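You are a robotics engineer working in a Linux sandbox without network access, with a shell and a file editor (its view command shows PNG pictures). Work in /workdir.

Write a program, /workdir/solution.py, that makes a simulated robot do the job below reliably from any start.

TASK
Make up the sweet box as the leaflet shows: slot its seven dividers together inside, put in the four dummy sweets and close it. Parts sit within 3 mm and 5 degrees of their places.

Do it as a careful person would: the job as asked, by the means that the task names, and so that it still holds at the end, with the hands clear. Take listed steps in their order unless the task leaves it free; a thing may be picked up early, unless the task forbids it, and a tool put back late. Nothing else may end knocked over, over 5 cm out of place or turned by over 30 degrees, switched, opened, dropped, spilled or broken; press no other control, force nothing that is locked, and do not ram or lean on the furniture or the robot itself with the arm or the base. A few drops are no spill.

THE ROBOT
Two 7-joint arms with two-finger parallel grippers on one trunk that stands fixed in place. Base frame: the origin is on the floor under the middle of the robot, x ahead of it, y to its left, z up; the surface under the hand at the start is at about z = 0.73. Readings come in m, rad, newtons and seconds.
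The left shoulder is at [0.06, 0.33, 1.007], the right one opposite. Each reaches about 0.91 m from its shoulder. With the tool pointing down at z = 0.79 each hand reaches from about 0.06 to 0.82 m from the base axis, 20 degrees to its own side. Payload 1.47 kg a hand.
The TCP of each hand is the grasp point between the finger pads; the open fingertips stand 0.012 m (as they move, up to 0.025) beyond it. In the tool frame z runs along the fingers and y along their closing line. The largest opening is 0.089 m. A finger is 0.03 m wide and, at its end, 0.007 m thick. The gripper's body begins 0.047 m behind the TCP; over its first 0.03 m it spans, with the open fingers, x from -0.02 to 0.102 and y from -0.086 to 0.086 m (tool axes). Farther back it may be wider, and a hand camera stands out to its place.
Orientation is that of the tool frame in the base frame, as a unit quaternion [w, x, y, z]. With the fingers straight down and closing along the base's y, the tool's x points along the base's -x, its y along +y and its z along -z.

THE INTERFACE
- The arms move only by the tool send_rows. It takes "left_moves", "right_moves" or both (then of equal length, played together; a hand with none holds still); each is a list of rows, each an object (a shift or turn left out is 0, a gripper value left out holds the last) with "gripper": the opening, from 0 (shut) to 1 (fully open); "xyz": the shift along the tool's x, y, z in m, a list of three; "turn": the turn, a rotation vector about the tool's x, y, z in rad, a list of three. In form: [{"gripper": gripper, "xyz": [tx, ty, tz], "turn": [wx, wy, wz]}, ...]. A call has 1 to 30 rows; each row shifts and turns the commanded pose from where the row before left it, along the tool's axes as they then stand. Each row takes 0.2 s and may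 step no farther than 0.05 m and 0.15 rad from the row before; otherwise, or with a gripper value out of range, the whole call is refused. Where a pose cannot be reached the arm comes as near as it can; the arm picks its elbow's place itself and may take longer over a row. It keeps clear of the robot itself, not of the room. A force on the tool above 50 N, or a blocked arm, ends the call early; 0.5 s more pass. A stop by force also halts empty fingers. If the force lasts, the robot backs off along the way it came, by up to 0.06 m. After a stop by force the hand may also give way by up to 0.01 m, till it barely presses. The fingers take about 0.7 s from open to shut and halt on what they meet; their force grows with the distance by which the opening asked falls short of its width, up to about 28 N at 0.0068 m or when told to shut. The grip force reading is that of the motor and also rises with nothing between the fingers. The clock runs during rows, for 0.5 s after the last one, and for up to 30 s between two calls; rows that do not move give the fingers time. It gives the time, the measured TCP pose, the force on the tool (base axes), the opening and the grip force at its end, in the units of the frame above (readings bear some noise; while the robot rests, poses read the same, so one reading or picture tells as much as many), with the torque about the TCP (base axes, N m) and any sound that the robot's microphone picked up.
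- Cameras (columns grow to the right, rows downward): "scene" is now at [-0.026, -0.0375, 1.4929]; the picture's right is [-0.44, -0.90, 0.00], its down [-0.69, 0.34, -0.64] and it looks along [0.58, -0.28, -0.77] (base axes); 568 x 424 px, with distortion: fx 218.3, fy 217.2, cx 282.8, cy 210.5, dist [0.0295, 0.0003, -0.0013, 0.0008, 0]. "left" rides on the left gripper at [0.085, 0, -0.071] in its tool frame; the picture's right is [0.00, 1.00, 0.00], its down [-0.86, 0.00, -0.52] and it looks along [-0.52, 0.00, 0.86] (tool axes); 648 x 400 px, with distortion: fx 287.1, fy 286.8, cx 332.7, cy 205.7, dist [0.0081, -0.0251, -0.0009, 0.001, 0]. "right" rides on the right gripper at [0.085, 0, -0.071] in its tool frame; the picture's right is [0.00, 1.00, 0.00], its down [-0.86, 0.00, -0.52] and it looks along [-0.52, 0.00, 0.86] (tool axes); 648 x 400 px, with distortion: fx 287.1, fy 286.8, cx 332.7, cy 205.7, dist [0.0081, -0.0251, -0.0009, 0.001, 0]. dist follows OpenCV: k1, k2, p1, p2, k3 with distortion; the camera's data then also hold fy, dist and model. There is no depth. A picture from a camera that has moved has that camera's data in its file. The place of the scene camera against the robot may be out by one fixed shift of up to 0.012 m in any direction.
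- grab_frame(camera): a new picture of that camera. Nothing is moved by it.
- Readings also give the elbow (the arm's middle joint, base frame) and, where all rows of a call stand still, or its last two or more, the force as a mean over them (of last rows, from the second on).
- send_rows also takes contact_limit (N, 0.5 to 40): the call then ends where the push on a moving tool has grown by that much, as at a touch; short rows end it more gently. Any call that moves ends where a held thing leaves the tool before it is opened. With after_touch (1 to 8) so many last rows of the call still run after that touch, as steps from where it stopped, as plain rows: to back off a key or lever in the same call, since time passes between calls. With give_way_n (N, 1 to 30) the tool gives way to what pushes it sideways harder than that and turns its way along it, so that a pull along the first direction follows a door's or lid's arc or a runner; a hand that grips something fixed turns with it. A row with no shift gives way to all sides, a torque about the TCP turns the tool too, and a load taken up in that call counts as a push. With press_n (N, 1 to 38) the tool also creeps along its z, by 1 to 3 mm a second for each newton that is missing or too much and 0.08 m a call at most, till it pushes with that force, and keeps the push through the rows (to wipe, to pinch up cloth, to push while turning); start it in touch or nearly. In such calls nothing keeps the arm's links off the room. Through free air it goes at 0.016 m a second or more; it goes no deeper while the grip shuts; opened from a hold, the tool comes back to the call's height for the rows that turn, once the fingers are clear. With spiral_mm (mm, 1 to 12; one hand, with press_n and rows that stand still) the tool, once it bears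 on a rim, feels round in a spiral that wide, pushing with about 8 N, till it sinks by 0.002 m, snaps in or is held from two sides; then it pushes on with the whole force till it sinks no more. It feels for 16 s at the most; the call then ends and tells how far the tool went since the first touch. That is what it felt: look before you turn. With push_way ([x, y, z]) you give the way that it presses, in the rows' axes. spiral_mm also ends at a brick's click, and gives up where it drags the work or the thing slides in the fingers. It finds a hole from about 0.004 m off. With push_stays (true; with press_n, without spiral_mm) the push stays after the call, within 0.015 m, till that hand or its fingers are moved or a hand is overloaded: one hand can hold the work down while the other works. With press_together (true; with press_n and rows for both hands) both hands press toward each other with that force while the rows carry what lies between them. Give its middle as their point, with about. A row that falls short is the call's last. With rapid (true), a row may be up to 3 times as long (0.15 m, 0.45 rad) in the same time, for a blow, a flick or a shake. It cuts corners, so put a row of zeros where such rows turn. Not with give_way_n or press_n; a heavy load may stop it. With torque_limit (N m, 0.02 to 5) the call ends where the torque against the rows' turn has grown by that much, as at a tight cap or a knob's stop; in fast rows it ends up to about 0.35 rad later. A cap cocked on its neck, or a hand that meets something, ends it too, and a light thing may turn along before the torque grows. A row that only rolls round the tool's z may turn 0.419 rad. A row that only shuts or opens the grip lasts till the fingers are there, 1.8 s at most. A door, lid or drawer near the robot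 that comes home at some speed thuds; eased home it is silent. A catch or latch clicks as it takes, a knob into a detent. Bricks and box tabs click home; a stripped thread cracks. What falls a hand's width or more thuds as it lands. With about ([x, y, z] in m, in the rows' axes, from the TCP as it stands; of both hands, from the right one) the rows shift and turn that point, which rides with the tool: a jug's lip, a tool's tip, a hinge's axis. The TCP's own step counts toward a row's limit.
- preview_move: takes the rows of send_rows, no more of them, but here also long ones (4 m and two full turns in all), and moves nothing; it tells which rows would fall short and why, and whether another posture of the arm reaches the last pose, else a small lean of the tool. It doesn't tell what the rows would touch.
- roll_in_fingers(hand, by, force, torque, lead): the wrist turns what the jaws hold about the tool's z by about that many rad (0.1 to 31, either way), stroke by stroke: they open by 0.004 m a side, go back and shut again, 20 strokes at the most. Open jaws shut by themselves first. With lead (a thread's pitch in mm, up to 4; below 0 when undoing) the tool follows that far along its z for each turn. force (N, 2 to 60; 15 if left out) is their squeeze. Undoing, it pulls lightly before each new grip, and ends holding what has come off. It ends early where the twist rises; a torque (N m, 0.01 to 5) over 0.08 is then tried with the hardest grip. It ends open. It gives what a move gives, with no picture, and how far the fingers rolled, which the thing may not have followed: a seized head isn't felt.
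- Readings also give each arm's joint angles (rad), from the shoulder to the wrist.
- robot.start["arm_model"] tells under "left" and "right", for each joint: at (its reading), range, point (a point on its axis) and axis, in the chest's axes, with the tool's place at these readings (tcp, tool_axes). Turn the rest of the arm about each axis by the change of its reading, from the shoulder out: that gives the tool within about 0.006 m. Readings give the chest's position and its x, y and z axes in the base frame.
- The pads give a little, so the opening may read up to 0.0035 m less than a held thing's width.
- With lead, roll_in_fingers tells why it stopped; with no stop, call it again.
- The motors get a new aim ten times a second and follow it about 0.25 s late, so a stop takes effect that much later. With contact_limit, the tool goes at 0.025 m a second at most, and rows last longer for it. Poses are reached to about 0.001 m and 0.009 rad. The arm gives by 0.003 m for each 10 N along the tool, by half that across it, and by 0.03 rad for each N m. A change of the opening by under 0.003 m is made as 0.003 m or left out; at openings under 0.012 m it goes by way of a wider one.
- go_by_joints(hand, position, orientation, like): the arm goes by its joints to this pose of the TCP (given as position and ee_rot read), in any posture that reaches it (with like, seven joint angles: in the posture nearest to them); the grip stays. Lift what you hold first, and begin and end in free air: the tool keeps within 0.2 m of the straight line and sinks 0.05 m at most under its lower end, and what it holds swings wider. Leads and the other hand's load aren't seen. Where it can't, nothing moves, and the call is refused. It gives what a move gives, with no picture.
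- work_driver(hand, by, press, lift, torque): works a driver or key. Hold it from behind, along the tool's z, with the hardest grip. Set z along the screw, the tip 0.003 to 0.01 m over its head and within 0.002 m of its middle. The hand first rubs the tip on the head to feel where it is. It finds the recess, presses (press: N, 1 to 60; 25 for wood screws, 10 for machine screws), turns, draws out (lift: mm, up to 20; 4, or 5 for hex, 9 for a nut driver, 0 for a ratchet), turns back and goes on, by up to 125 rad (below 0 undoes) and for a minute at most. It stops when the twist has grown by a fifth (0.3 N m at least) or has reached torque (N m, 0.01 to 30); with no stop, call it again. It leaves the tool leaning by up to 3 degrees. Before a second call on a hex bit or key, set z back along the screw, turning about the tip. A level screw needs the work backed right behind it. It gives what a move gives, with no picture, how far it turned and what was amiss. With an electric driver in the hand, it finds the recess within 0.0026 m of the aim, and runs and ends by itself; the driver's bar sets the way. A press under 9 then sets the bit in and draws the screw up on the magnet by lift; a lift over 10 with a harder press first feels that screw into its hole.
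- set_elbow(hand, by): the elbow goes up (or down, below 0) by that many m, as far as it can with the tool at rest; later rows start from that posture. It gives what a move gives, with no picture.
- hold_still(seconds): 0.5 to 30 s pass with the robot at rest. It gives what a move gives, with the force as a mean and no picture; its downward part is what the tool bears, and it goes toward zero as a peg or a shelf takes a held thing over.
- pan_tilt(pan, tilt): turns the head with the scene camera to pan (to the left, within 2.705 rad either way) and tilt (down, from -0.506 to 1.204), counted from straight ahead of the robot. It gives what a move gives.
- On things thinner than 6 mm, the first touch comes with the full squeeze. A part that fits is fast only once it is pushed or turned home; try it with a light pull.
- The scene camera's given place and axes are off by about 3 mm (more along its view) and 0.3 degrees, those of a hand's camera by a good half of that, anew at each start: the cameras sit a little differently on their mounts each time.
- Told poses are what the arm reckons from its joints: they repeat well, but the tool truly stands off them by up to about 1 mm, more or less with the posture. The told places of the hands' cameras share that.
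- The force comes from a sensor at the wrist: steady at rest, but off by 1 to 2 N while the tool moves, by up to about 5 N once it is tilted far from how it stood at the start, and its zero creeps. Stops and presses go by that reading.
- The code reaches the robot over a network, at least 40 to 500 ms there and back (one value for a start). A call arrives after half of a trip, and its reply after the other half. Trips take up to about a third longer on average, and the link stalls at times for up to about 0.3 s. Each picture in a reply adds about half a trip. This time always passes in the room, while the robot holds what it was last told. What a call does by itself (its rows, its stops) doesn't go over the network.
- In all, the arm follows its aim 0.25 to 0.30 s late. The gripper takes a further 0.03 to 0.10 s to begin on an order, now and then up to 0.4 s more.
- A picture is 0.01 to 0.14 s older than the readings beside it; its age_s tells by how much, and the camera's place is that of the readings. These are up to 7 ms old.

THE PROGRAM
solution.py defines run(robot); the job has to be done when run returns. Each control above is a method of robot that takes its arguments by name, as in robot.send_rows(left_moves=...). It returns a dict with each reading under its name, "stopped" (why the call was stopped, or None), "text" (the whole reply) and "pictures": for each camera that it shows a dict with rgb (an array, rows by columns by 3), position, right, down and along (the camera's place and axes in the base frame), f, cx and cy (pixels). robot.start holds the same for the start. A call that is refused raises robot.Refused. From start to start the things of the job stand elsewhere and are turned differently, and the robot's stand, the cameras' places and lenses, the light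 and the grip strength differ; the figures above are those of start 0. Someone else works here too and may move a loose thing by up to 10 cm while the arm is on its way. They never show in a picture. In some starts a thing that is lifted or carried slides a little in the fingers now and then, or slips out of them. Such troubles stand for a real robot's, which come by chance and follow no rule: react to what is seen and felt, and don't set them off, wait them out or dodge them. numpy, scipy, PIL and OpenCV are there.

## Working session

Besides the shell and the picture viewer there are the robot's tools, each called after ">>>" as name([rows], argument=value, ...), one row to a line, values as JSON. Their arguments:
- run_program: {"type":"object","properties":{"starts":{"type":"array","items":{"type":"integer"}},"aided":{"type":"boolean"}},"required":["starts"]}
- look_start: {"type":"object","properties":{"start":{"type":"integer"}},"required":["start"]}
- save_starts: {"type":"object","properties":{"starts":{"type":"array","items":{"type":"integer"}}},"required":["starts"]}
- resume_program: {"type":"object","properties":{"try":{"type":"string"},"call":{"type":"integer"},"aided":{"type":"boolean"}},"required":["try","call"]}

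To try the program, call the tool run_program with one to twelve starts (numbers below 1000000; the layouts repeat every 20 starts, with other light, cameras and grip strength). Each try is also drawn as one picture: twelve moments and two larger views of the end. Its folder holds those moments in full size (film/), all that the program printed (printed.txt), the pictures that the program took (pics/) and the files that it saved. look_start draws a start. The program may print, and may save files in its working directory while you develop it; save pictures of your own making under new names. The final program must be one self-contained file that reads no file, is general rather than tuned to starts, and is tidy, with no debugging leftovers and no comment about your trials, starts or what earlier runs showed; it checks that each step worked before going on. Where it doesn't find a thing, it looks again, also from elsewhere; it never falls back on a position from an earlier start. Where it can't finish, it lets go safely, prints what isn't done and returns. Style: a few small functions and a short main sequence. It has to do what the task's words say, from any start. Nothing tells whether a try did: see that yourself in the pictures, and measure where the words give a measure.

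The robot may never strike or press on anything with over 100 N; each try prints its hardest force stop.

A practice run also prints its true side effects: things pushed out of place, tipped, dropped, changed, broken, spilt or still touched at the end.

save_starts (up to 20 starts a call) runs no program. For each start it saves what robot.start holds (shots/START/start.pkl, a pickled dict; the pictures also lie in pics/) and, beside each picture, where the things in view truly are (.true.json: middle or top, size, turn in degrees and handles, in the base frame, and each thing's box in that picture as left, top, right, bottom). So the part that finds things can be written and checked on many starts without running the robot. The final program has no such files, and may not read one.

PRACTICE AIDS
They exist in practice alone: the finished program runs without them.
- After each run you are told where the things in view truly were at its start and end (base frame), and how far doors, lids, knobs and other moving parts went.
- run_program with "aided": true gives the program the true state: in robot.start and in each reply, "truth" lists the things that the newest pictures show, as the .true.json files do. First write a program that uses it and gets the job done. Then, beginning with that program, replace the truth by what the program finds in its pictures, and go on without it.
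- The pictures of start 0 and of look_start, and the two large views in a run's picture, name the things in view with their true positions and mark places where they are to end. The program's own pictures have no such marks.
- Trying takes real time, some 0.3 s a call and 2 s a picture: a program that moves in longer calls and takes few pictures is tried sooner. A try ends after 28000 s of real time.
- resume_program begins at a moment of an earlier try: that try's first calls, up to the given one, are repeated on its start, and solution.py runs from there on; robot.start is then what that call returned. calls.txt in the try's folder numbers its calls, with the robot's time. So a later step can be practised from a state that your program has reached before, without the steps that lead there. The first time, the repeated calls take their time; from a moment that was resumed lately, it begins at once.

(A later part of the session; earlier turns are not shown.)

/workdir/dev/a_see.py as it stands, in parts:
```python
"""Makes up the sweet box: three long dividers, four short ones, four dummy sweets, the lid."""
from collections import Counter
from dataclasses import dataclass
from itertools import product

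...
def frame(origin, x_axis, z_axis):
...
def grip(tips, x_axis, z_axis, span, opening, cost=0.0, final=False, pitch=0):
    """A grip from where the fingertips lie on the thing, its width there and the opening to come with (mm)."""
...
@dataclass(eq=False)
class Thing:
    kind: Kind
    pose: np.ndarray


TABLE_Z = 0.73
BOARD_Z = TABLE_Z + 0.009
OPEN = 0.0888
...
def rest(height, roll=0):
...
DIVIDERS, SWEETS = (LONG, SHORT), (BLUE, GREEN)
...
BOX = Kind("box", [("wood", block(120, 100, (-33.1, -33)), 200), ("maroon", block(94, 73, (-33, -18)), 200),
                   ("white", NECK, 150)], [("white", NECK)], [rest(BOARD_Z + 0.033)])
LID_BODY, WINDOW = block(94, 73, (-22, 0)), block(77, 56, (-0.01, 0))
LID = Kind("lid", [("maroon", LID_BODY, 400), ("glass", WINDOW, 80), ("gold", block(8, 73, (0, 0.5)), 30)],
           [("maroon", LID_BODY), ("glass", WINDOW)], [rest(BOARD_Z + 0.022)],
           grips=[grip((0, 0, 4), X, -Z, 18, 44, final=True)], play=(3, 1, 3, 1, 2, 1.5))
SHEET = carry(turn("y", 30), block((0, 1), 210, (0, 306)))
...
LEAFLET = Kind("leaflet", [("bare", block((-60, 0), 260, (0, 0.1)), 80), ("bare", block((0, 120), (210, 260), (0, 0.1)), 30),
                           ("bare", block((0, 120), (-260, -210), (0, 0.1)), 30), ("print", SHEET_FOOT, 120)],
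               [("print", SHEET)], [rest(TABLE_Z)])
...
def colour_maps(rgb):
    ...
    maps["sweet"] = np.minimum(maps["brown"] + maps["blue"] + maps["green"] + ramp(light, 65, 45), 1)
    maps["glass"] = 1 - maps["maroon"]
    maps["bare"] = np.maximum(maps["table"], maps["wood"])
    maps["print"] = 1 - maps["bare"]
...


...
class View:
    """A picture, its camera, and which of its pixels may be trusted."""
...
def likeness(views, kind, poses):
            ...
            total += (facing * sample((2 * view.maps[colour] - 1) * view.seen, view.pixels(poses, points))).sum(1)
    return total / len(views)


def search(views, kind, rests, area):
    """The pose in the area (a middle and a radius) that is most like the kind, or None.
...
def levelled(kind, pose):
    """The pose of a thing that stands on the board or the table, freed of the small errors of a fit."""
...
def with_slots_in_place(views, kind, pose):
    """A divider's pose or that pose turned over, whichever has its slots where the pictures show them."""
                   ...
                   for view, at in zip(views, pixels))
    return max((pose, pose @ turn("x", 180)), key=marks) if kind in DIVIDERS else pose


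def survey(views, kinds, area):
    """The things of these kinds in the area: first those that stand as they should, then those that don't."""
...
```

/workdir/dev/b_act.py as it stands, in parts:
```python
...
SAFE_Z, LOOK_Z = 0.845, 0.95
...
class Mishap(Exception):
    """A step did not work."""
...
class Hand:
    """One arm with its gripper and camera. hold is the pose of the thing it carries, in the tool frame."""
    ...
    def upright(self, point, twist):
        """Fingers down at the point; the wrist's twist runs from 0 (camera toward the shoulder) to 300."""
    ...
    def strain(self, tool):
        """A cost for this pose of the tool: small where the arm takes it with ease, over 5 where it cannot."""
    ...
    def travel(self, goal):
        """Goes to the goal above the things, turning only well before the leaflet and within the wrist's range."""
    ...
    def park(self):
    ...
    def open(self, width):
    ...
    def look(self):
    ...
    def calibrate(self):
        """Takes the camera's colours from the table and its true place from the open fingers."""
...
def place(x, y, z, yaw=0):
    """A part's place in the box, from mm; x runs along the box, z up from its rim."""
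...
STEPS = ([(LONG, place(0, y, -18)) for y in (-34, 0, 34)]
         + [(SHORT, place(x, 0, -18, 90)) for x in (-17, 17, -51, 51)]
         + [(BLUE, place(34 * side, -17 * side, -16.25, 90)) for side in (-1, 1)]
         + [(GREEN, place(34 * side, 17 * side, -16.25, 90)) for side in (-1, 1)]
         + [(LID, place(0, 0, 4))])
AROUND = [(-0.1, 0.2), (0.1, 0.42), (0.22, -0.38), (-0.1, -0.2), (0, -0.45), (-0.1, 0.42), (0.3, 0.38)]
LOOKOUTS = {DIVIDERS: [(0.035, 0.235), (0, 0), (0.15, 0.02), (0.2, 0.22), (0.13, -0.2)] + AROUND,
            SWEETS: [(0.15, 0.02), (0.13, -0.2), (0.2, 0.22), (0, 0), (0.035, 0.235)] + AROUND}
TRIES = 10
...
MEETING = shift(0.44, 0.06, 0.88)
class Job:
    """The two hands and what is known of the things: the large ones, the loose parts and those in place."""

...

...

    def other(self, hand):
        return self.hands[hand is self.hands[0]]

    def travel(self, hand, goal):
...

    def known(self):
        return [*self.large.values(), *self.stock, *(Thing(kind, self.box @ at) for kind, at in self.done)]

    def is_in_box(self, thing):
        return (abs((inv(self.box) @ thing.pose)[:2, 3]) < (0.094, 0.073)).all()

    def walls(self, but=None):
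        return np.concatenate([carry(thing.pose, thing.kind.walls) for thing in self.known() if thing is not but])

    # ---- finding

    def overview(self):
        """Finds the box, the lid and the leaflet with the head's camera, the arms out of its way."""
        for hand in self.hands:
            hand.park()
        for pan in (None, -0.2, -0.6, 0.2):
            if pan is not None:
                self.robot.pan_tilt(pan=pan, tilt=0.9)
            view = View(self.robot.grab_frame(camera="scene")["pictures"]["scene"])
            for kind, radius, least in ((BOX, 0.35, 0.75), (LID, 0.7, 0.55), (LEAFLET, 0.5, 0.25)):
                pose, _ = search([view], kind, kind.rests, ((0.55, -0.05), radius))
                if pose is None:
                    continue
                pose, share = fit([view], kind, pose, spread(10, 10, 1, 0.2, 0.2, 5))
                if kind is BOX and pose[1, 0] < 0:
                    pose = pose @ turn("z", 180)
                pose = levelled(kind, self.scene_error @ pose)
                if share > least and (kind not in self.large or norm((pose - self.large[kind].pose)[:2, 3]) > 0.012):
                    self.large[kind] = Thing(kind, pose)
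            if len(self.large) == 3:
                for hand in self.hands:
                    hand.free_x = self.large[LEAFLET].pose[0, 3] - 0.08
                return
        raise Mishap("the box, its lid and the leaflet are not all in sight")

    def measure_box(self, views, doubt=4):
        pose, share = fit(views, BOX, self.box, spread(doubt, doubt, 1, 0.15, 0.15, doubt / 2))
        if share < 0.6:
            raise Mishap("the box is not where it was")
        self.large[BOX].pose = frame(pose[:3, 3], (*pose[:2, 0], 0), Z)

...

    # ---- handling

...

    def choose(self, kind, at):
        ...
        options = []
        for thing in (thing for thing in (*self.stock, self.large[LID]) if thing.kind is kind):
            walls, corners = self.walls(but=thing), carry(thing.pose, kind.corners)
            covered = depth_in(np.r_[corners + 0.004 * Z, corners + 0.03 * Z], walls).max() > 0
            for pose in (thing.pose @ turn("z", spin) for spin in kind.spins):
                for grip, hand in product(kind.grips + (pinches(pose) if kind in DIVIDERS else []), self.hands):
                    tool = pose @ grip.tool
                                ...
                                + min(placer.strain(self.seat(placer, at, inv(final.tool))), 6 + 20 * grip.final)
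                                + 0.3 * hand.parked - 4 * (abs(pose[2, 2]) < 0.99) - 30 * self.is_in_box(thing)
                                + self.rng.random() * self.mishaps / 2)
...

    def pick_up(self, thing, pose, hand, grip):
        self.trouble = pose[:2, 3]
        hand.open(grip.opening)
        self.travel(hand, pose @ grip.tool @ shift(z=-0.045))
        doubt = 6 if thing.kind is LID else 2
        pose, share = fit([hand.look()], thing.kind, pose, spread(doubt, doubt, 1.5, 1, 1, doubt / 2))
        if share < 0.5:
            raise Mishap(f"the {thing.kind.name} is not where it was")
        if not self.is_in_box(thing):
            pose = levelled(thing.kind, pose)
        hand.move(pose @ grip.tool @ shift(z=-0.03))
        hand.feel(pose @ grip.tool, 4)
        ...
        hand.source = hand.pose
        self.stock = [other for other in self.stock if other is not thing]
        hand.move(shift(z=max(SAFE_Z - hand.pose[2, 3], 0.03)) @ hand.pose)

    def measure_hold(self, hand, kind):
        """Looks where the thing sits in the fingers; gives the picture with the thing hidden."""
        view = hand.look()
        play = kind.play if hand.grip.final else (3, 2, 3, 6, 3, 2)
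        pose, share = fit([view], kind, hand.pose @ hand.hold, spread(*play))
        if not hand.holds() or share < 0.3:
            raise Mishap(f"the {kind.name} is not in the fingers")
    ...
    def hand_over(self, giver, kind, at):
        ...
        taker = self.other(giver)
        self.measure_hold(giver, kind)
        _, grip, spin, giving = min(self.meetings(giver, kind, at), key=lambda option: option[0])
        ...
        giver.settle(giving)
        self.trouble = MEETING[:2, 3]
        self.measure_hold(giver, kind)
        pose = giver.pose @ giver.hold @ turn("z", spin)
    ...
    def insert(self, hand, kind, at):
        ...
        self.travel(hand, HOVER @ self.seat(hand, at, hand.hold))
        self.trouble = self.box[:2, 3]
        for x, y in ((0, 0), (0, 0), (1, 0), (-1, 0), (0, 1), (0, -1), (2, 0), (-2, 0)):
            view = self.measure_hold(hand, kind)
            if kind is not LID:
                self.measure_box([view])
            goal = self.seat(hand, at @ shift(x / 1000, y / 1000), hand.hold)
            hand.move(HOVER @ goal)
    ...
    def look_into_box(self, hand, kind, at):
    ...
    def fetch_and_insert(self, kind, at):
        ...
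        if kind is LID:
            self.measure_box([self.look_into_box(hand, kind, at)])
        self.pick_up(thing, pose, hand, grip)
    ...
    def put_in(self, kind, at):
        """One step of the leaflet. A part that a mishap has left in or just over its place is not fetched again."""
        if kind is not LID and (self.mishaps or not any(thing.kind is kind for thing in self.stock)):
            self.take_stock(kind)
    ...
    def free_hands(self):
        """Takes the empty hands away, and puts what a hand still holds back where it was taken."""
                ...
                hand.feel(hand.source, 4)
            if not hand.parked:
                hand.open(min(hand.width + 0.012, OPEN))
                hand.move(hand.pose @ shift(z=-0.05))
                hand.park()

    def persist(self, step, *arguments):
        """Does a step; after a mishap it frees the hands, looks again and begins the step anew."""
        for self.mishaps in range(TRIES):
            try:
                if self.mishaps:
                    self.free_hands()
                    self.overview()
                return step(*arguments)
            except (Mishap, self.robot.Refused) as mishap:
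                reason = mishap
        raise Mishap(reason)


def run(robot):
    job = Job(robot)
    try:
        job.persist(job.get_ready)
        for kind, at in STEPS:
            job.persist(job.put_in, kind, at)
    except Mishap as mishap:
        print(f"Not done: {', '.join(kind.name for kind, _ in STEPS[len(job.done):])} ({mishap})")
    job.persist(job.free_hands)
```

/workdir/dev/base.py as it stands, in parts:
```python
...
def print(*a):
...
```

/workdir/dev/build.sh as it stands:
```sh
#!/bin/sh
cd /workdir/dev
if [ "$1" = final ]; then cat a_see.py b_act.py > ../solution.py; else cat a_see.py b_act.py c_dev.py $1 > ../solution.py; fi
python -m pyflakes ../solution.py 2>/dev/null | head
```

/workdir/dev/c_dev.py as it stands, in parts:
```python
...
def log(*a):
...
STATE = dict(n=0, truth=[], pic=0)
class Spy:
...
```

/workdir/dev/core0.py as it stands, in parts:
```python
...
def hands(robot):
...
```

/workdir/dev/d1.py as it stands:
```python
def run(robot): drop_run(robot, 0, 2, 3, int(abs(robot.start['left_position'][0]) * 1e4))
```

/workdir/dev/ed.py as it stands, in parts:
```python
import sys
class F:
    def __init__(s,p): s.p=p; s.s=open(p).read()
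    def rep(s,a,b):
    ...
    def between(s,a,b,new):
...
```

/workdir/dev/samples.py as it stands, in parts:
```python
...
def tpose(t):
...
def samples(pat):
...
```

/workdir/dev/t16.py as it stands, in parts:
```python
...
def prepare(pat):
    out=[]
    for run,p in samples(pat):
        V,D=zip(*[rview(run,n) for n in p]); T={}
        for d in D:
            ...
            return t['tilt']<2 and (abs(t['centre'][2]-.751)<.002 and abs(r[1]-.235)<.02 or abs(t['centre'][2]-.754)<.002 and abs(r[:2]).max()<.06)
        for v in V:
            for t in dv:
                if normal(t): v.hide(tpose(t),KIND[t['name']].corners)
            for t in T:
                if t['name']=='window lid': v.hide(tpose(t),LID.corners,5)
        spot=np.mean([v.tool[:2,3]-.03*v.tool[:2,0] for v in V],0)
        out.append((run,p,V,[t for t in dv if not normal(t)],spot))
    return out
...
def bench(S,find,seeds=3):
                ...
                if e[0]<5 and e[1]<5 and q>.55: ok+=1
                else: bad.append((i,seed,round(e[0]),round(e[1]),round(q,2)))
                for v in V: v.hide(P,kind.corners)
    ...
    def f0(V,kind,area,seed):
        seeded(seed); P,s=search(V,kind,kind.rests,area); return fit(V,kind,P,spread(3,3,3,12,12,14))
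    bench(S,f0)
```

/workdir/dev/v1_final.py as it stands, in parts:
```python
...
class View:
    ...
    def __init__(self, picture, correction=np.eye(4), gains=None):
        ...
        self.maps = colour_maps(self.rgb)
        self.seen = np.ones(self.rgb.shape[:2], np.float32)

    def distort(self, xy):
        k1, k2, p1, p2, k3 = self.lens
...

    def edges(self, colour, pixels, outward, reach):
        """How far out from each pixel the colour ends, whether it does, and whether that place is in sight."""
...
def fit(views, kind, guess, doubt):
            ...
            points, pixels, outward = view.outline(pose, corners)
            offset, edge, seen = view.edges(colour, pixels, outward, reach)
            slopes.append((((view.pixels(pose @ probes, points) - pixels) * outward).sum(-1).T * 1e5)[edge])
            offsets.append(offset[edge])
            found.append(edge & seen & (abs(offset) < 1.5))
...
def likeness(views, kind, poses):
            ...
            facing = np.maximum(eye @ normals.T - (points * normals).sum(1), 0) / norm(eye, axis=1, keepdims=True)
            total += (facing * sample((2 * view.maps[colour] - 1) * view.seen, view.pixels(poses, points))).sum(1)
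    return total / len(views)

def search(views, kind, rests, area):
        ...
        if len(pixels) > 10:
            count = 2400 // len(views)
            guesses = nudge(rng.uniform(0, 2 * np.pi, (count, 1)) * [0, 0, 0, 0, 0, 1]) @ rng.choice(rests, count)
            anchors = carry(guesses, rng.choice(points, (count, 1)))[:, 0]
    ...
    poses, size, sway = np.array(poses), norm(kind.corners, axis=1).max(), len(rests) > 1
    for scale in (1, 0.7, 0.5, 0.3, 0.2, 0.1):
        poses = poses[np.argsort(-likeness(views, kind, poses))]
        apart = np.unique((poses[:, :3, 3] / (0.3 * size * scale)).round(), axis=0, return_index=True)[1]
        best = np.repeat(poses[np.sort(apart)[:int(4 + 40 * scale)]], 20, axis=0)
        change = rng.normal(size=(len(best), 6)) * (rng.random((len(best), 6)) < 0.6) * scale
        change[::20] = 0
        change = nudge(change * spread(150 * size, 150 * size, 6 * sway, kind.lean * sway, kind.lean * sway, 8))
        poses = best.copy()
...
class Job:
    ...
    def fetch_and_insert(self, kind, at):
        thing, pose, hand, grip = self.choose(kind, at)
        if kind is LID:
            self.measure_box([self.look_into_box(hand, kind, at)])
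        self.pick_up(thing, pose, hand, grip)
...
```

View /workdir/view/m.png

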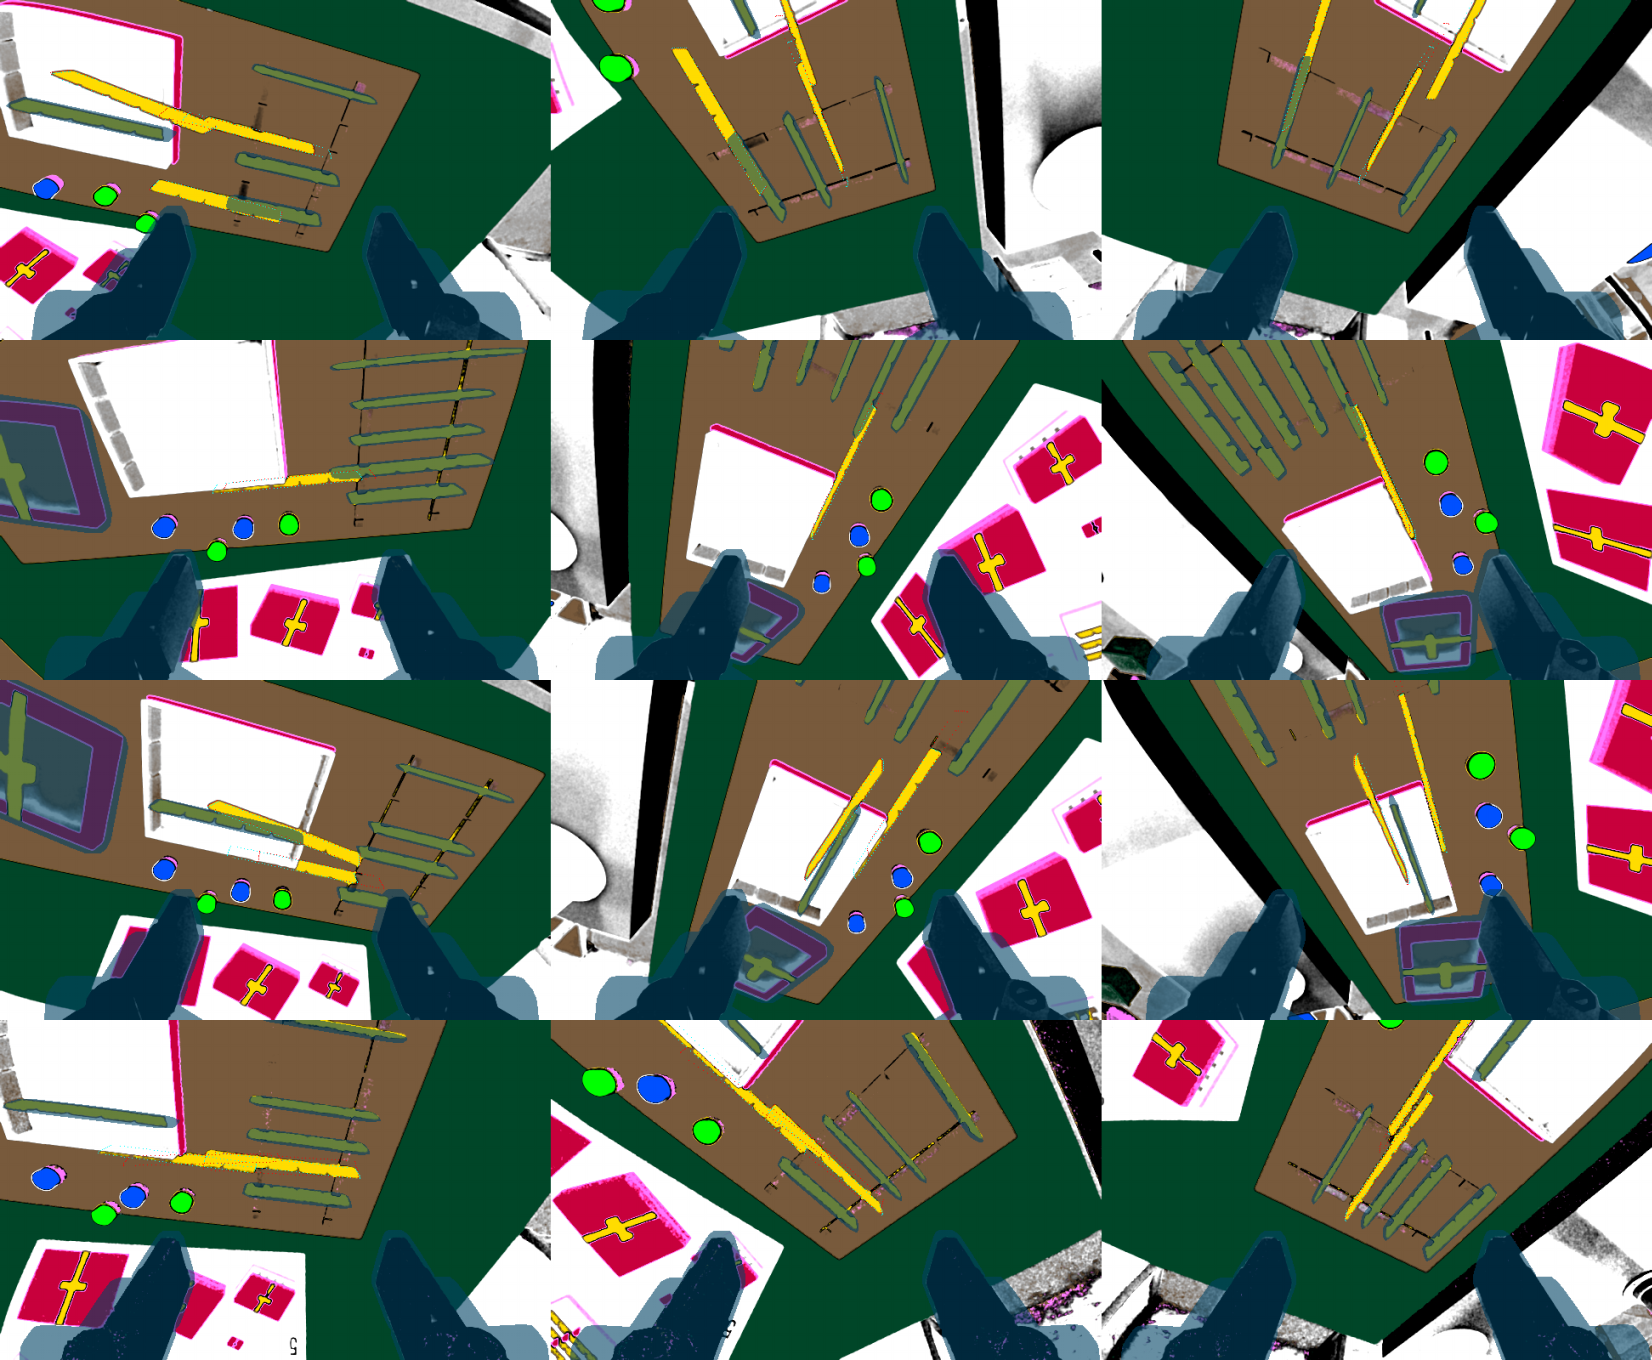

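```bash
cd /workdir/dev; python - <<'E'
from ed import *
A.rep('''        self.seen = np.ones(self.rgb.shape[:2], np.float32)
''','''        self.seen = np.ones(self.rgb.shape[:2], np.float32)
        self.box = shift(z=-1)
''')
A.rep('''    def edges(self, colour, pixels, outward, reach):''','''    def past_box(self, pose, points):
        """Which points of a thing at this pose the box's wall does not cover."""
        points, eye = carry(inv(self.box) @ pose, points), (inv(self.box) @ self.camera)[:3, 3]
        at_rim = points + (eye - points) * np.maximum(points[..., 2:] / (points[..., 2:] - eye[2]), 0)
        return np.equal(*((abs(at[..., :2]) < (0.0895, 0.0684)).all(-1) for at in (points, at_rim)))

    def edges(self, colour, pixels, outward, reach):''')
A.rep('''            offset, edge, seen = view.edges(colour, pixels, outward, reach)
''','''            offset, edge, seen = view.edges(colour, pixels, outward, reach)
            edge, seen = (marks & view.past_box(pose, points) for marks in (edge, seen))
''')
A.rep('''            total += (facing * sample((2 * view.maps[colour] - 1) * view.seen, view.pixels(poses, points))).sum(1)
''','''            right = sample((2 * view.maps[colour] - 1) * view.seen, view.pixels(poses, points))
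            total += (facing * right * view.past_box(poses, points)).sum(1)
''')
A.rep('''            count = 2400 // len(views)
''','''            count = 800 * (len(rests) + 2) // len(views)
''')
A.rep('''    for scale in (1, 0.7, 0.5, 0.3, 0.2, 0.1):
        poses = poses[np.argsort(-likeness(views, kind, poses))]
        apart = np.unique((poses[:, :3, 3] / (0.3 * size * scale)).round(), axis=0, return_index=True)[1]
        best = np.repeat(poses[np.sort(apart)[:int(4 + 40 * scale)]], 20, axis=0)
        change = rng.normal(size=(len(best), 6)) * (rng.random((len(best), 6)) < 0.6) * scale
        change[::20] = 0
''','''    for scale in np.geomspace(1, 0.1, 6 + 2 * len(rests)):
        poses = poses[np.argsort(-likeness(views, kind, poses))]
        apart = np.unique((poses[:, :3, 3] / (0.25 * size * scale)).round(), axis=0, return_index=True)[1]
        best = np.repeat(poses[np.sort(apart)[:int(5 + 40 * scale)]], 25, axis=0)
        change = rng.normal(size=(len(best), 6)) * (rng.random((len(best), 6)) < 0.5) * scale
        change[::25] = 0
''')
E
python - <<'E'
import sys; sys.path.insert(0,'/workdir/dev')
from ed import *
T=F('/workdir/dev/t16.py')
T.rep("""        for v in V:
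            for t in dv:
                if normal(t): v.hide(tpose(t),KIND[t['name']].corners)
""","""        new=[t for t in dv if not normal(t) and not any(r==run and norm(np.array(t['centre'])-c)<.004 for r,c in old)]
        old+=[(run,t['centre']) for t in dv if not normal(t)]
        for v in V:
            v.box=tpose(box)
            for t in dv:
                if t not in new:
                    Q=max((tpose(t)@turn(ax,sg*t['tilt']) for sg in(-1,1) for ax in 'xy'),key=lambda Q:likeness(V,KIND[t['name']],Q[None]))
                    t.setdefault('Q',Q); v.hide(t['Q'],KIND[t['name']].corners)
""")
T.rep("out.append((run,p,V,[t for t in dv if not normal(t)],spot))","out.append((run,p,V,new,spot))")
T.rep("    out=[]\n    for run,p in samples(pat):","    out=[]; old=[]\n    for run,p in samples(pat):")
T.rep("round(q,2)","round(float(q),2)")
T.rep("return fit(V,kind,P,spread(3,3,3,12,12,14))","return fit(V,kind,P,spread(5,3,3,12,4,4))")
E
python t16.py
```

```text
53 / 54 1.5s [(7, 1, 9, 8, 0.63)]
```

```bash
cd /workdir/dev; python --version; python - <<'E'
from ed import *
A.rep('from collections import Counter\n','from collections import Counter\nfrom copy import copy\n')
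A.rep('''class Thing:
    kind: Kind
    pose: np.ndarray
''','''class Thing:
    """A thing that was found; share tells how much of its outline showed."""
    kind: Kind
    pose: np.ndarray
    share: float = 1
''')
A.rep('''[("maroon", LID_BODY), ("glass", WINDOW)], [rest(BOARD_Z + 0.022)],
           grips=''','''[("maroon", LID_BODY), ("glass", WINDOW)], [rest(BOARD_Z + z) for z in (0.022, 0.015, 0.035, 0.045, 0.055)], 5,
           grips=''')
A.rep('''    maps["glass"] = 1 - maps["maroon"]
''','''    maps["brown"] = np.maximum(maps["brown"], maps["gold"] / 2)
    maps["glass"] = 1 - maps["maroon"]
''')
A.rep('''    def past_box(self, pose, points):''','''    def without(self, things):
        """This view with the things taken out of account."""
        view = copy(self)
        view.seen = self.seen.copy()
        for thing in things:
            view.hide(thing.pose, thing.kind.corners, 5 if thing.kind is LID else 2)
        return view

    def past_box(self, pose, points):''')
A.rep("    return total / len(views)\n","    return total\n")
i=A.s.index('def survey(')
A.s=A.s[:i]+'''def survey(views, known, wanted, area):
    """The wanted things in the area, beside the known ones: first those that stand as they should, then others."""
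    things = []
    for usual in (True, False):
        ruled_out = []
        while (kinds := wanted - Counter(thing.kind for thing in things)) and len(ruled_out) < 3:
            rest_of = [view.without(known + things + ruled_out) for view in views]
            pose, score, kind = max((search(rest_of, kind, kind.rests[:1] if usual else kind.rests, area) + (kind,)
                                     for kind in kinds), key=lambda found: found[1])
            if score < 0.06 * sum(norm(normals, axis=1).sum() for _, _, normals in kind.patches):
                break
            lean = 1 if usual else kind.lean
            pose, share = fit(rest_of, kind, pose, spread(4, 3, 3, lean, min(lean, 4), 3))
            if kind in DIVIDERS and pose[2, 2] < 0.95:
                pose = with_slots_in_place(rest_of, kind, pose)
            twice = kind in SWEETS and any(norm((thing.pose - pose)[:3, 3]) < 0.02 for thing in known + things)
            good = share > (0.82 if usual else 0.45 if kind in SWEETS else 0.55) and not twice
            (things if good else ruled_out).append(Thing(kind, pose, share))
    return things
'''
A.save()
A.rep("    return max((pose, pose @ turn(\"x\", 180)), key=marks) if kind in DIVIDERS else pose","    return max((pose, pose @ turn(\"x\", 180)), key=marks)")

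B.rep('''            SWEETS: [(0.15, 0.02), (0.13, -0.2), (0.2, 0.22), (0, 0), (0.035, 0.235)] + AROUND}''','''            SWEETS: [(0.15, 0.02), (0.13, -0.2), (0.2, 0.22), (0, 0), (0.035, 0.235)] + AROUND,
            (LID,): [(0, -0.24), (0, 0), (0.15, -0.3), (0.035, 0.235)] + AROUND}''')
B.between('''    """The two hands and what is known''','''    def other(self, hand):''','''    """The two hands and what is known of the things: the box, the leaflet, the loose parts and those in place."""

    def __init__(self, robot):
        self.robot, readings = robot, dict(robot.start)
        self.hands = [Hand(robot, side, readings) for side in ("left", "right")]
        self.box = self.leaflet = None
        self.stock, self.done = [], []
        self.scene_error, self.trouble = np.eye(4), MEETING[:2, 3]
        self.rng, self.mishaps = np.random.default_rng(1), 0

''')
B.between('''    def known(self):''','''    # ---- handling''','''    def known(self):
        placed = [Thing(kind, self.box @ at) for kind, at in self.done]
        return [Thing(BOX, self.box), Thing(LEAFLET, self.leaflet), *placed, *self.stock]

    def has(self, kind):
        return any(thing.kind is kind for thing in self.stock)

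    def is_on_box(self, kind, pose):
        return (abs(carry(inv(self.box) @ pose, kind.walls)[:, :2]) < (0.09, 0.069)).all(1).any()

    def settled(self, kind, pose):
        return pose if self.is_on_box(kind, pose) else levelled(kind, pose)

    def walls(self, but=None):
        return np.concatenate([carry(thing.pose, thing.kind.walls) for thing in self.known() if thing is not but])

    # ---- finding

    def sight(self, view, kind, radius, least):
        """The pose of a large thing in a picture of the head's camera, or None."""
        pose, _ = search([view], kind, kind.rests[:1], ((0.55, -0.05), radius))
        if pose is None:
            return None
        pose, share = fit([view], kind, pose, spread(10, 10, 1, 0.2, 0.2, 5))
        return levelled(kind, self.scene_error @ pose) if share > least else None

    def overview(self):
        """Finds the box, the leaflet and the lid with the head's camera, the arms out of its way."""
        for hand in self.hands:
            hand.park()
        for pan in (None, -0.2, -0.6, 0.2):
            if pan is not None:
                self.robot.pan_tilt(pan=pan, tilt=0.9)
            view = View(self.robot.grab_frame(camera="scene")["pictures"]["scene"])
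            box = self.sight(view, BOX, 0.35, 0.75)
            if box is not None and (self.box is None or norm((box - self.box)[:2, 3]) > 0.012):
                self.box = box @ turn("z", 180 * (box[1, 0] < 0))
            if (leaflet := self.sight(view, LEAFLET, 0.5, 0.25)) is not None:
                self.leaflet = leaflet
            if not self.has(LID) and (lid := self.sight(view, LID, 0.7, 0.55)) is not None:
                self.stock.append(Thing(LID, lid))
            if self.box is not None and self.leaflet is not None:
                for hand in self.hands:
                    hand.free_x = self.leaflet[0, 3] - 0.08
                return
        raise Mishap("the box and the leaflet are not in sight")

    def measure_box(self, views, doubt=4):
        """Sets the box's pose from the pictures and tells whether it shows in them."""
        pose, share = fit(views, BOX, self.box, spread(doubt, doubt, 1, 0.15, 0.15, doubt / 2))
        if share > 0.6:
            self.box = frame(pose[:3, 3], (*pose[:2, 0], 0), Z)
        for view in views:
            view.box = self.box
        return share > 0.6

    def need_box(self, view, doubt=4):
        if not self.measure_box([view], doubt):
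            raise Mishap("the box is not where it was")

    def get_ready(self):
        """Finds the box and squares the three cameras with each other."""
        self.overview()
        seen = self.box
        for hand in self.hands:
            self.travel(hand, hand.upright(self.box[:3, 3] + (-0.03, 0.1 * hand.sign, 0.16), 45))
            hand.calibrate()
            self.need_box(hand.look(), 10)
        error = shift(*(self.box - seen)[:2, 3])
        self.scene_error, self.leaflet = error @ self.scene_error, error @ self.leaflet
        self.stock = [Thing(thing.kind, error @ thing.pose) for thing in self.stock]

    def look_over(self, spot):
        """Pictures of the spot from three sides. The parts known near it are measured anew, or forgotten."""
        above = np.array([min(spot[0], self.hands[0].free_x + 0.1), spot[1], LOOK_Z])
        hand = min(self.hands, key=lambda hand: norm(above - hand.shoulder) + 0.08 * hand.parked)
        while hand.strain(hand.upright(above, 75)) > 1 and above[0] > 0.3:
            above[0] -= 0.02
        hand.open(OPEN)
        views = []
        for twist in (15, 75, 135) + self.rng.uniform(0, 30 * min(self.mishaps, 1), 3):
            self.travel(hand, hand.upright(above, twist) @ shift(x=0.03))
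            views.append(hand.look())
        self.measure_box(views * int(norm(self.box[:2, 3] - spot) < 0.25) or views, 5)
        for thing in [thing for thing in self.stock if norm(thing.pose[:2, 3] - spot) < 0.16]:
            pose, thing.share = fit(views, thing.kind, thing.pose, spread(6, 4, 1.5, 1, 1, 2))
            thing.pose = self.settled(thing.kind, pose)
            if thing.share < 0.65:
                self.stock.remove(thing)
        return views

    def take_stock(self, kind):
        """Looks over the table, first where something went wrong, till it knows the loose parts of this sort."""
        sort = next(sort for sort in LOOKOUTS if kind in sort)
        wanted = Counter(kind for kind, _ in STEPS[len(self.done):] if kind in sort)
        spots = [self.trouble] * (self.mishaps > 0) + [self.box[:2, 3] + spot for spot in LOOKOUTS[sort]]
        views = []
        for count in range(len(spots)):
            spot = spots.pop(0)
            views = views[-3:] + self.look_over(spot)
            known = [thing for thing in self.known() if thing.kind in (*sort, LID, LEAFLET)]
            for thing in survey(views, known, wanted - Counter(thing.kind for thing in self.stock), (spot, 0.18)):
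                if thing.share > 0.82 or norm(thing.pose[:2, 3] - spot) < 0.04:
                    self.stock.append(Thing(thing.kind, self.settled(thing.kind, thing.pose)))
                else:
                    spots.insert(0, thing.pose[:2, 3])
            missing = wanted - Counter(thing.kind for thing in self.stock)
            if not missing or count > 5 and self.has(kind):
                return

''')
B.rep("        self.measure_box(views * int(norm(self.box[:2, 3] - spot) < 0.25) or views, 5)\n","        if norm(self.box[:2, 3] - spot) < 0.25:\n            self.measure_box(views, 5)\n")
B.rep("for thing in (thing for thing in (*self.stock, self.large[LID]) if thing.kind is kind):","for thing in (thing for thing in self.stock if thing.kind is kind):")
B.rep("- 30 * self.is_in_box(thing)","- 30 * on_box")
B.rep("""walls).max() > 0
""","""walls).max() > 0
            on_box = self.is_on_box(kind, thing.pose)
""")
B.rep('''        self.trouble = pose[:2, 3]
        hand.open(grip.opening)''','''        self.stock.remove(thing)
        hand.open(grip.opening)''')
B.rep('''        pose, share = fit([hand.look()], thing.kind, pose, spread(doubt, doubt, 1.5, 1, 1, doubt / 2))
''','''        view = hand.look()
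        view.box = self.box
        pose, share = fit([view], thing.kind, pose, spread(doubt, doubt, 1.5, 1, 1, doubt / 2))
''')
B.rep('''        if not self.is_in_box(thing):
            pose = levelled(thing.kind, pose)
        hand.move''','''        pose = self.settled(thing.kind, pose)
        hand.move''')
B.rep("        self.stock = [other for other in self.stock if other is not thing]\n","")
B.rep("        self.trouble = MEETING[:2, 3]\n        self.measure_hold(giver, kind)","        self.measure_hold(giver, kind)")
B.rep("        self.trouble = self.box[:2, 3]\n","")
B.rep('''            if kind is not LID:
                self.measure_box([view])
            goal''','''            if kind is not LID:
                self.need_box(view)
            goal''')
B.rep('''        if kind is not LID:
            self.measure_box([view])
        for other''','''        if kind is not LID:
            self.need_box(view)
        for other''')
B.rep("self.measure_box([self.look_into_box(hand, kind, at)])","self.measure_box([self.look_into_box(hand, kind, at)])")
B.rep("        if kind is not LID and (self.mishaps or not any(thing.kind is kind for thing in self.stock)):","        if self.mishaps or not self.has(kind):")
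B.rep('''            if not hand.parked:
                hand.open(min''','''            if not hand.parked:
                self.trouble = hand.pose[:2, 3]
                hand.open(min''')
i=B.s.index('    def persist(')
B.s=B.s[:i]+'''    def persist(self, step, *arguments):
        """Does a step and tells whether it worked. After a mishap it frees the hands, looks and begins anew."""
        for self.mishaps in range(TRIES):
            try:
                if self.mishaps:
                    self.free_hands()
                    self.overview()
                step(*arguments)
                return True
            except (Mishap, self.robot.Refused) as mishap:
                reason = mishap
        print(f"Given up: {reason}")
        return False


def run(robot):
    job = Job(robot)
    if job.persist(job.get_ready):
        for kind, at in STEPS:
            if not job.persist(job.put_in, kind, at):
                break
    job.persist(job.free_hands)
    for kind, _ in STEPS[len(job.done):]:
        print(f"Not in its place: a {kind.name}")
'''
B.save()
E
grep -n "large\|is_in_box" a_see.py b_act.py c_dev.py d_drop.py; cat d_drop.py d1.py > d.py; ./build.sh d.py
```

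```text
Python 3.13.15
b_act.py:228:        """The pose of a large thing in a picture of the head's camera, or None."""
```

```bash
cd /workdir/dev; python - <<'E'
from ed import *
B.rep('''        if kind is LID:
            self.measure_box([self.look_into_box(hand, kind, at)])''','''        if kind is LID and not self.is_on_box(kind, pose):
            self.need_box(self.look_into_box(hand, kind, at))''')
E
cat > d_drop.py <<'E'


# ---- drop tests: the grip opens in mid travel
def drop_run(robot, first, last, drops, seed, u_range=(0, 1)):
    robot = Spy(robot); job = Job(robot); rng = np.random.default_rng(seed)
    for h in job.hands:
        h.open(max(h.width, 0.02)); h.move(shift(z=max(0.9 - h.pose[2, 3], 0.001)) @ h.pose)
    job.persist(job.get_ready); job.done = STEPS[:first]
    real = Job.insert; st = dict(left=0)
    def insert(self, hand, kind, at):
        if st['left'] < 1 or hand.source[2, 2] > -0.7 or abs(hand.pose[2, 3] - SAFE_Z) > 0.01: return real(self, hand, kind, at)
        st['left'] -= 1
        u = rng.uniform(*u_range); plan = []
        goal = HOVER @ self.seat(hand, at, hand.hold)
        start, end = (shift(z=max(SAFE_Z - pose[2, 3], 0)) @ pose for pose in (hand.pose, goal))
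        a, b = (shift(x=min(hand.free_x - pose[0, 3], 0)) @ pose for pose in (start, end))
        middle = hand.upright((a + b)[:3, 3] / 2, (hand.twist(a) + hand.twist(b)) / 2)
        rows = hand.rows([start, a, middle, b]) + [dict(xyz=[0, 0, 0])] * 3
        k = int(u * (len(rows) - 1)); rows[k] = dict(rows[k], gripper=min((hand.width + 0.014) / OPEN, 1))
        try: hand.send(rows[:k + 2])
        except Mishap: pass
        hand.grip = None; hand.send([dict(xyz=[0, 0, 0])] * 3)
        robot.grab_frame(camera='scene'); T = list(STATE['truth']); robot.grab_frame(camera=hand.side); T += STATE['truth']
        name = {'lid': 'window lid'}.get(kind.name, kind.name.replace(' sweet', ' dummy sweet'))
        c = {tuple(t['centre']): t for t in T if t['name'] == name and all(norm(np.array(t['centre']) - k.pose[:3, 3]) > 0.005 for k in self.known())}
        log(STATE['n'], 'DROP', f'u{u:.2f}', [(((np.array(t['centre']) - self.box[:3, 3] * [1, 1, 0]) * 1e3).round().astype(int).tolist(), t['yaw'], t['tilt']) for t in c.values()])
        raise Mishap('dropped')
    Job.insert = insert
    for kind, at in STEPS[first:last]:
        st.update(left=drops)
        if not job.persist(job.put_in, kind, at): log('GAVE UP'); break
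    job.persist(job.free_hands); log('END', STATE['n'])
E
echo "def run(robot): drop_run(robot, 0, 7, 1, int(abs(robot.start['left_position'][0]) * 1e4))" > d1.py; cat d_drop.py d1.py > d.py; ./build.sh d.py
```

```text
(no output)
```

>>> run_program(starts=[3,4,10,11], aided=true)

```text
start 3: the program ran to its end; ended at 899 s after 557 calls; force stops 0; side effects: none; picture: runs/021_start3/film.png
truly, at the start (base frame, m): long divider middle [0.378, 0.23, 0.751], turned -90.0 degrees; long divider middle [0.486, 0.23, 0.751], turned -90.0 degrees; long divider middle [0.558, 0.23, 0.751], turned -90.0 degrees; short divider middle [0.342, 0.23, 0.751], turned -90.0 degrees; short divider middle [0.414, 0.23, 0.751], turned -90.0 degrees; short divider middle [0.45, 0.23, 0.751], turned -90.0 degrees; short divider middle [0.522, 0.23, 0.751], turned -90.0 degrees; green dummy sweet middle [0.537, 0.0, 0.753], turned -179.0 degrees; blue dummy sweet middle [0.582, 0.03, 0.753], turned 157.0 degrees; green dummy sweet middle [0.538, -0.175, 0.753], turned 64.0 degrees; blue dummy sweet middle [0.695, 0.275, 0.744], turned -37.0 degrees; window lid middle [0.48, -0.303, 0.758], turned -8.0 degrees; sweet box middle [0.415, -0.005, 0.755], turned -90.0 degrees; divider board middle [0.45, -0.005, 0.739], turned -90.0 degrees; sweet box leaflet middle [0.732, -0.003, 0.863], turned -93.0 degrees
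truly, at the end (base frame, m): long divider middle [0.413, -0.007, 0.754], turned -90.0 degrees; long divider middle [0.447, -0.007, 0.754], turned -90.0 degrees; long divider middle [0.38, -0.007, 0.754], turned -90.0 degrees; short divider middle [0.413, -0.059, 0.754], turned 0.0 degrees; short divider middle [0.413, -0.025, 0.754], turned 0.0 degrees; short divider middle [0.413, 0.043, 0.754], turned 180.0 degrees; short divider middle [0.413, 0.009, 0.754], turned 0.0 degrees; green dummy sweet middle [0.537, 0.0, 0.753], turned -179.0 degrees; blue dummy sweet middle [0.582, 0.03, 0.753], turned 157.0 degrees; green dummy sweet middle [0.538, -0.175, 0.753], turned 64.0 degrees; blue dummy sweet middle [0.695, 0.275, 0.744], turned -37.0 degrees; window lid middle [0.48, -0.303, 0.758], turned -8.0 degrees
49 mishap put_in dropped
113 mishap put_in dropped
174 mishap put_in dropped
216 mishap put_in dropped
284 mishap put_in dropped
373 mishap put_in dropped
420 mishap put_in dropped
448 mishap take the fingers shut on nothing
476 mishap take the fingers shut on nothing

start 4: the program ran to its end; ended at 1067 s after 893 calls; force stops 0; side effects: none; picture: runs/021_start4/film.png
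truly, at the start (base frame, m): long divider middle [0.328, 0.18, 0.751], turned -90.0 degrees; long divider middle [0.436, 0.18, 0.751], turned -90.0 degrees; long divider middle [0.508, 0.18, 0.751], turned -90.0 degrees; short divider middle [0.292, 0.18, 0.751], turned -90.0 degrees; short divider middle [0.364, 0.18, 0.751], turned -90.0 degrees; short divider middle [0.4, 0.18, 0.751], turned -90.0 degrees; short divider middle [0.472, 0.18, 0.751], turned -90.0 degrees; green dummy sweet middle [0.538, 0.003, 0.753], turned -80.0 degrees; blue dummy sweet middle [0.488, -0.233, 0.753], turned -45.0 degrees; green dummy sweet middle [0.501, -0.05, 0.753], turned -108.0 degrees; blue dummy sweet middle [0.509, -0.129, 0.753], turned -79.0 degrees; window lid middle [0.329, -0.265, 0.758], turned 178.0 degrees; sweet box middle [0.365, -0.055, 0.755], turned -90.0 degrees; divider board middle [0.4, -0.055, 0.739], turned -90.0 degrees; sweet box leaflet middle [0.69, -0.174, 0.863], turned -85.0 degrees
truly, at the end (base frame, m): long divider middle [0.318, -0.057, 0.754], turned -91.0 degrees; long divider middle [0.352, -0.058, 0.754], turned -91.0 degrees; long divider middle [0.386, -0.059, 0.754], turned -91.0 degrees; short divider middle [0.353, -0.007, 0.754], turned 179.0 degrees; short divider middle [0.351, -0.109, 0.754], turned -1.0 degrees; short divider middle [0.352, -0.041, 0.754], turned 179.0 degrees; short divider middle [0.352, -0.075, 0.754], turned -1.0 degrees; green dummy sweet middle [0.536, 0.004, 0.753], turned -80.0 degrees; blue dummy sweet middle [0.487, -0.232, 0.753], turned -44.0 degrees; green dummy sweet middle [0.499, -0.049, 0.753], turned -108.0 degrees; blue dummy sweet middle [0.508, -0.128, 0.753], turned -79.0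 degrees; window lid middle [0.328, -0.265, 0.758], turned 179.0 degrees
49 mishap put_in dropped
90 mishap put_in dropped
152 mishap put_in dropped
221 mishap put_in dropped
373 mishap insert the short divider does not go into its place
494 mishap insert the short divider does not go into its place
591 mishap put_in dropped
696 mishap put_in dropped
792 mishap pick_up stopped in row 2 (right hand): the held thing left the tool; the comma
825 mishap put_in dropped

start 10: the program ran to its end; ended at 1168 s after 829 calls; force stops 0; side effects: none; picture: runs/021_start10/film.png
truly, at the start (base frame, m): long divider middle [0.328, 0.13, 0.751], turned -90.0 degrees; long divider middle [0.436, 0.13, 0.751], turned -90.0 degrees; long divider middle [0.508, 0.13, 0.751], turned -90.0 degrees; short divider middle [0.292, 0.13, 0.751], turned -90.0 degrees; short divider middle [0.364, 0.13, 0.751], turned -90.0 degrees; short divider middle [0.4, 0.13, 0.751], turned -90.0 degrees; short divider middle [0.472, 0.13, 0.751], turned -90.0 degrees; green dummy sweet middle [0.654, 0.126, 0.744], turned -179.0 degrees; blue dummy sweet middle [0.525, -0.218, 0.753], turned 85.0 degrees; green dummy sweet middle [0.525, -0.063, 0.753], turned -112.0 degrees; blue dummy sweet middle [0.538, -0.01, 0.753], turned 116.0 degrees; window lid middle [0.326, -0.379, 0.758], turned 79.0 degrees; sweet box middle [0.365, -0.105, 0.755], turned -90.0 degrees; divider board middle [0.4, -0.105, 0.739], turned -90.0 degrees; sweet box leaflet middle [0.7, -0.168, 0.863], turned -99.0 degrees
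truly, at the end (base frame, m): long divider middle [0.336, -0.096, 0.754], turned -84.0 degrees; long divider middle [0.37, -0.092, 0.754], turned -84.0 degrees; long divider middle [0.404, -0.088, 0.754], turned -84.0 degrees; short divider middle [0.372, -0.109, 0.754], turned -174.0 degrees; short divider middle [0.354, 0.049, 0.74], turned -168.0 degrees; short divider middle [0.398, 0.139, 0.751], turned -90.0 degrees; short divider middle [0.436, 0.065, 0.748], turned -67.0 degrees; green dummy sweet middle [0.654, 0.126, 0.744], turned -179.0 degrees; blue dummy sweet middle [0.524, -0.218, 0.753], turned 85.0 degrees; green dummy sweet middle [0.524, -0.063, 0.753], turned -112.0 degrees; blue dummy sweet middle [0.537, -0.01, 0.753], turned 116.0 degrees; window lid middle [0.326, -0.379, 0.758], turned 79.0 degrees; sweet box middle [0.37, -0.092, 0.755], turned -84.0 degrees; divider board middle [0.399, -0.105, 0.739], turned -90.0 degrees
49 mishap put_in dropped
71 mishap press_home the divider does not go down
139 mishap put_in dropped
199 mishap put_in dropped
228 mishap pick_up something is in the fingers' way
255 mishap take the fingers shut on nothing
284 mishap pick_up something is in the fingers' way
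311 mishap take the fingers shut on nothing
339 mishap take the fingers shut on nothing
367 mishap take the fingers shut on nothing
403 mishap hand_over the long divider is not in the fingers
502 mishap put_in dropped
564 mishap put_in dropped
592 mishap take the fingers shut on nothing
618 mishap pick_up something is in the fingers' way
646 mishap take the fingers shut on nothing
677 mishap take the fingers shut on nothing
716 mishap take the fingers shut on nothing
747 mishap take the fingers shut on nothing
773 mishap pick_up the short divider is not where it was
796 mishap pick_up the short divider is not where it was
824 mishap take the fingers shut on nothing
Given up: the fingers shut on nothing

start 11: the program ran to its end; ended at 701 s after 517 calls; force stops 0; side effects: none; picture: runs/021_start11/film.png
truly, at the start (base frame, m): long divider middle [0.378, 0.18, 0.751], turned -90.0 degrees; long divider middle [0.486, 0.18, 0.751], turned -90.0 degrees; long divider middle [0.558, 0.18, 0.751], turned -90.0 degrees; short divider middle [0.342, 0.18, 0.751], turned -90.0 degrees; short divider middle [0.414, 0.18, 0.751], turned -90.0 degrees; short divider middle [0.45, 0.18, 0.751], turned -90.0 degrees; short divider middle [0.522, 0.18, 0.751], turned -90.0 degrees; green dummy sweet middle [0.588, -0.173, 0.753], turned -24.0 degrees; blue dummy sweet middle [0.55, -0.098, 0.753], turned 62.0 degrees; green dummy sweet middle [0.536, -0.233, 0.753], turned -136.0 degrees; blue dummy sweet middle [0.533, -0.014, 0.753], turned 71.0 degrees; window lid middle [0.419, -0.38, 0.758], turned 149.0 degrees; sweet box middle [0.415, -0.055, 0.755], turned -90.0 degrees; divider board middle [0.45, -0.055, 0.739], turned -90.0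 degrees; sweet box leaflet middle [0.76, -0.098, 0.863], turned -95.0 degrees
truly, at the end (base frame, m): long divider middle [0.416, -0.054, 0.754], turned -90.0 degrees; long divider middle [0.45, -0.055, 0.754], turned -90.0 degrees; long divider middle [0.382, -0.054, 0.754], turned -90.0 degrees; short divider middle [0.416, -0.003, 0.754], turned 179.0 degrees; short divider middle [0.416, -0.105, 0.754], turned 180.0 degrees; short divider middle [0.415, -0.037, 0.754], turned 0.0 degrees; short divider middle [0.415, -0.071, 0.754], turned -1.0 degrees; green dummy sweet middle [0.588, -0.173, 0.753], turned -24.0 degrees; blue dummy sweet middle [0.55, -0.098, 0.753], turned 62.0 degrees; green dummy sweet middle [0.536, -0.233, 0.753], turned -136.0 degrees; blue dummy sweet middle [0.534, -0.014, 0.753], turned 71.0 degrees; window lid middle [0.419, -0.38, 0.758], turned 149.0 degrees
49 mishap put_in dropped
113 mishap put_in dropped
211 mishap put_in dropped
273 mishap put_in dropped
373 mishap put_in dropped
420 mishap put_in dropped
486 mishap put_in dropped
```

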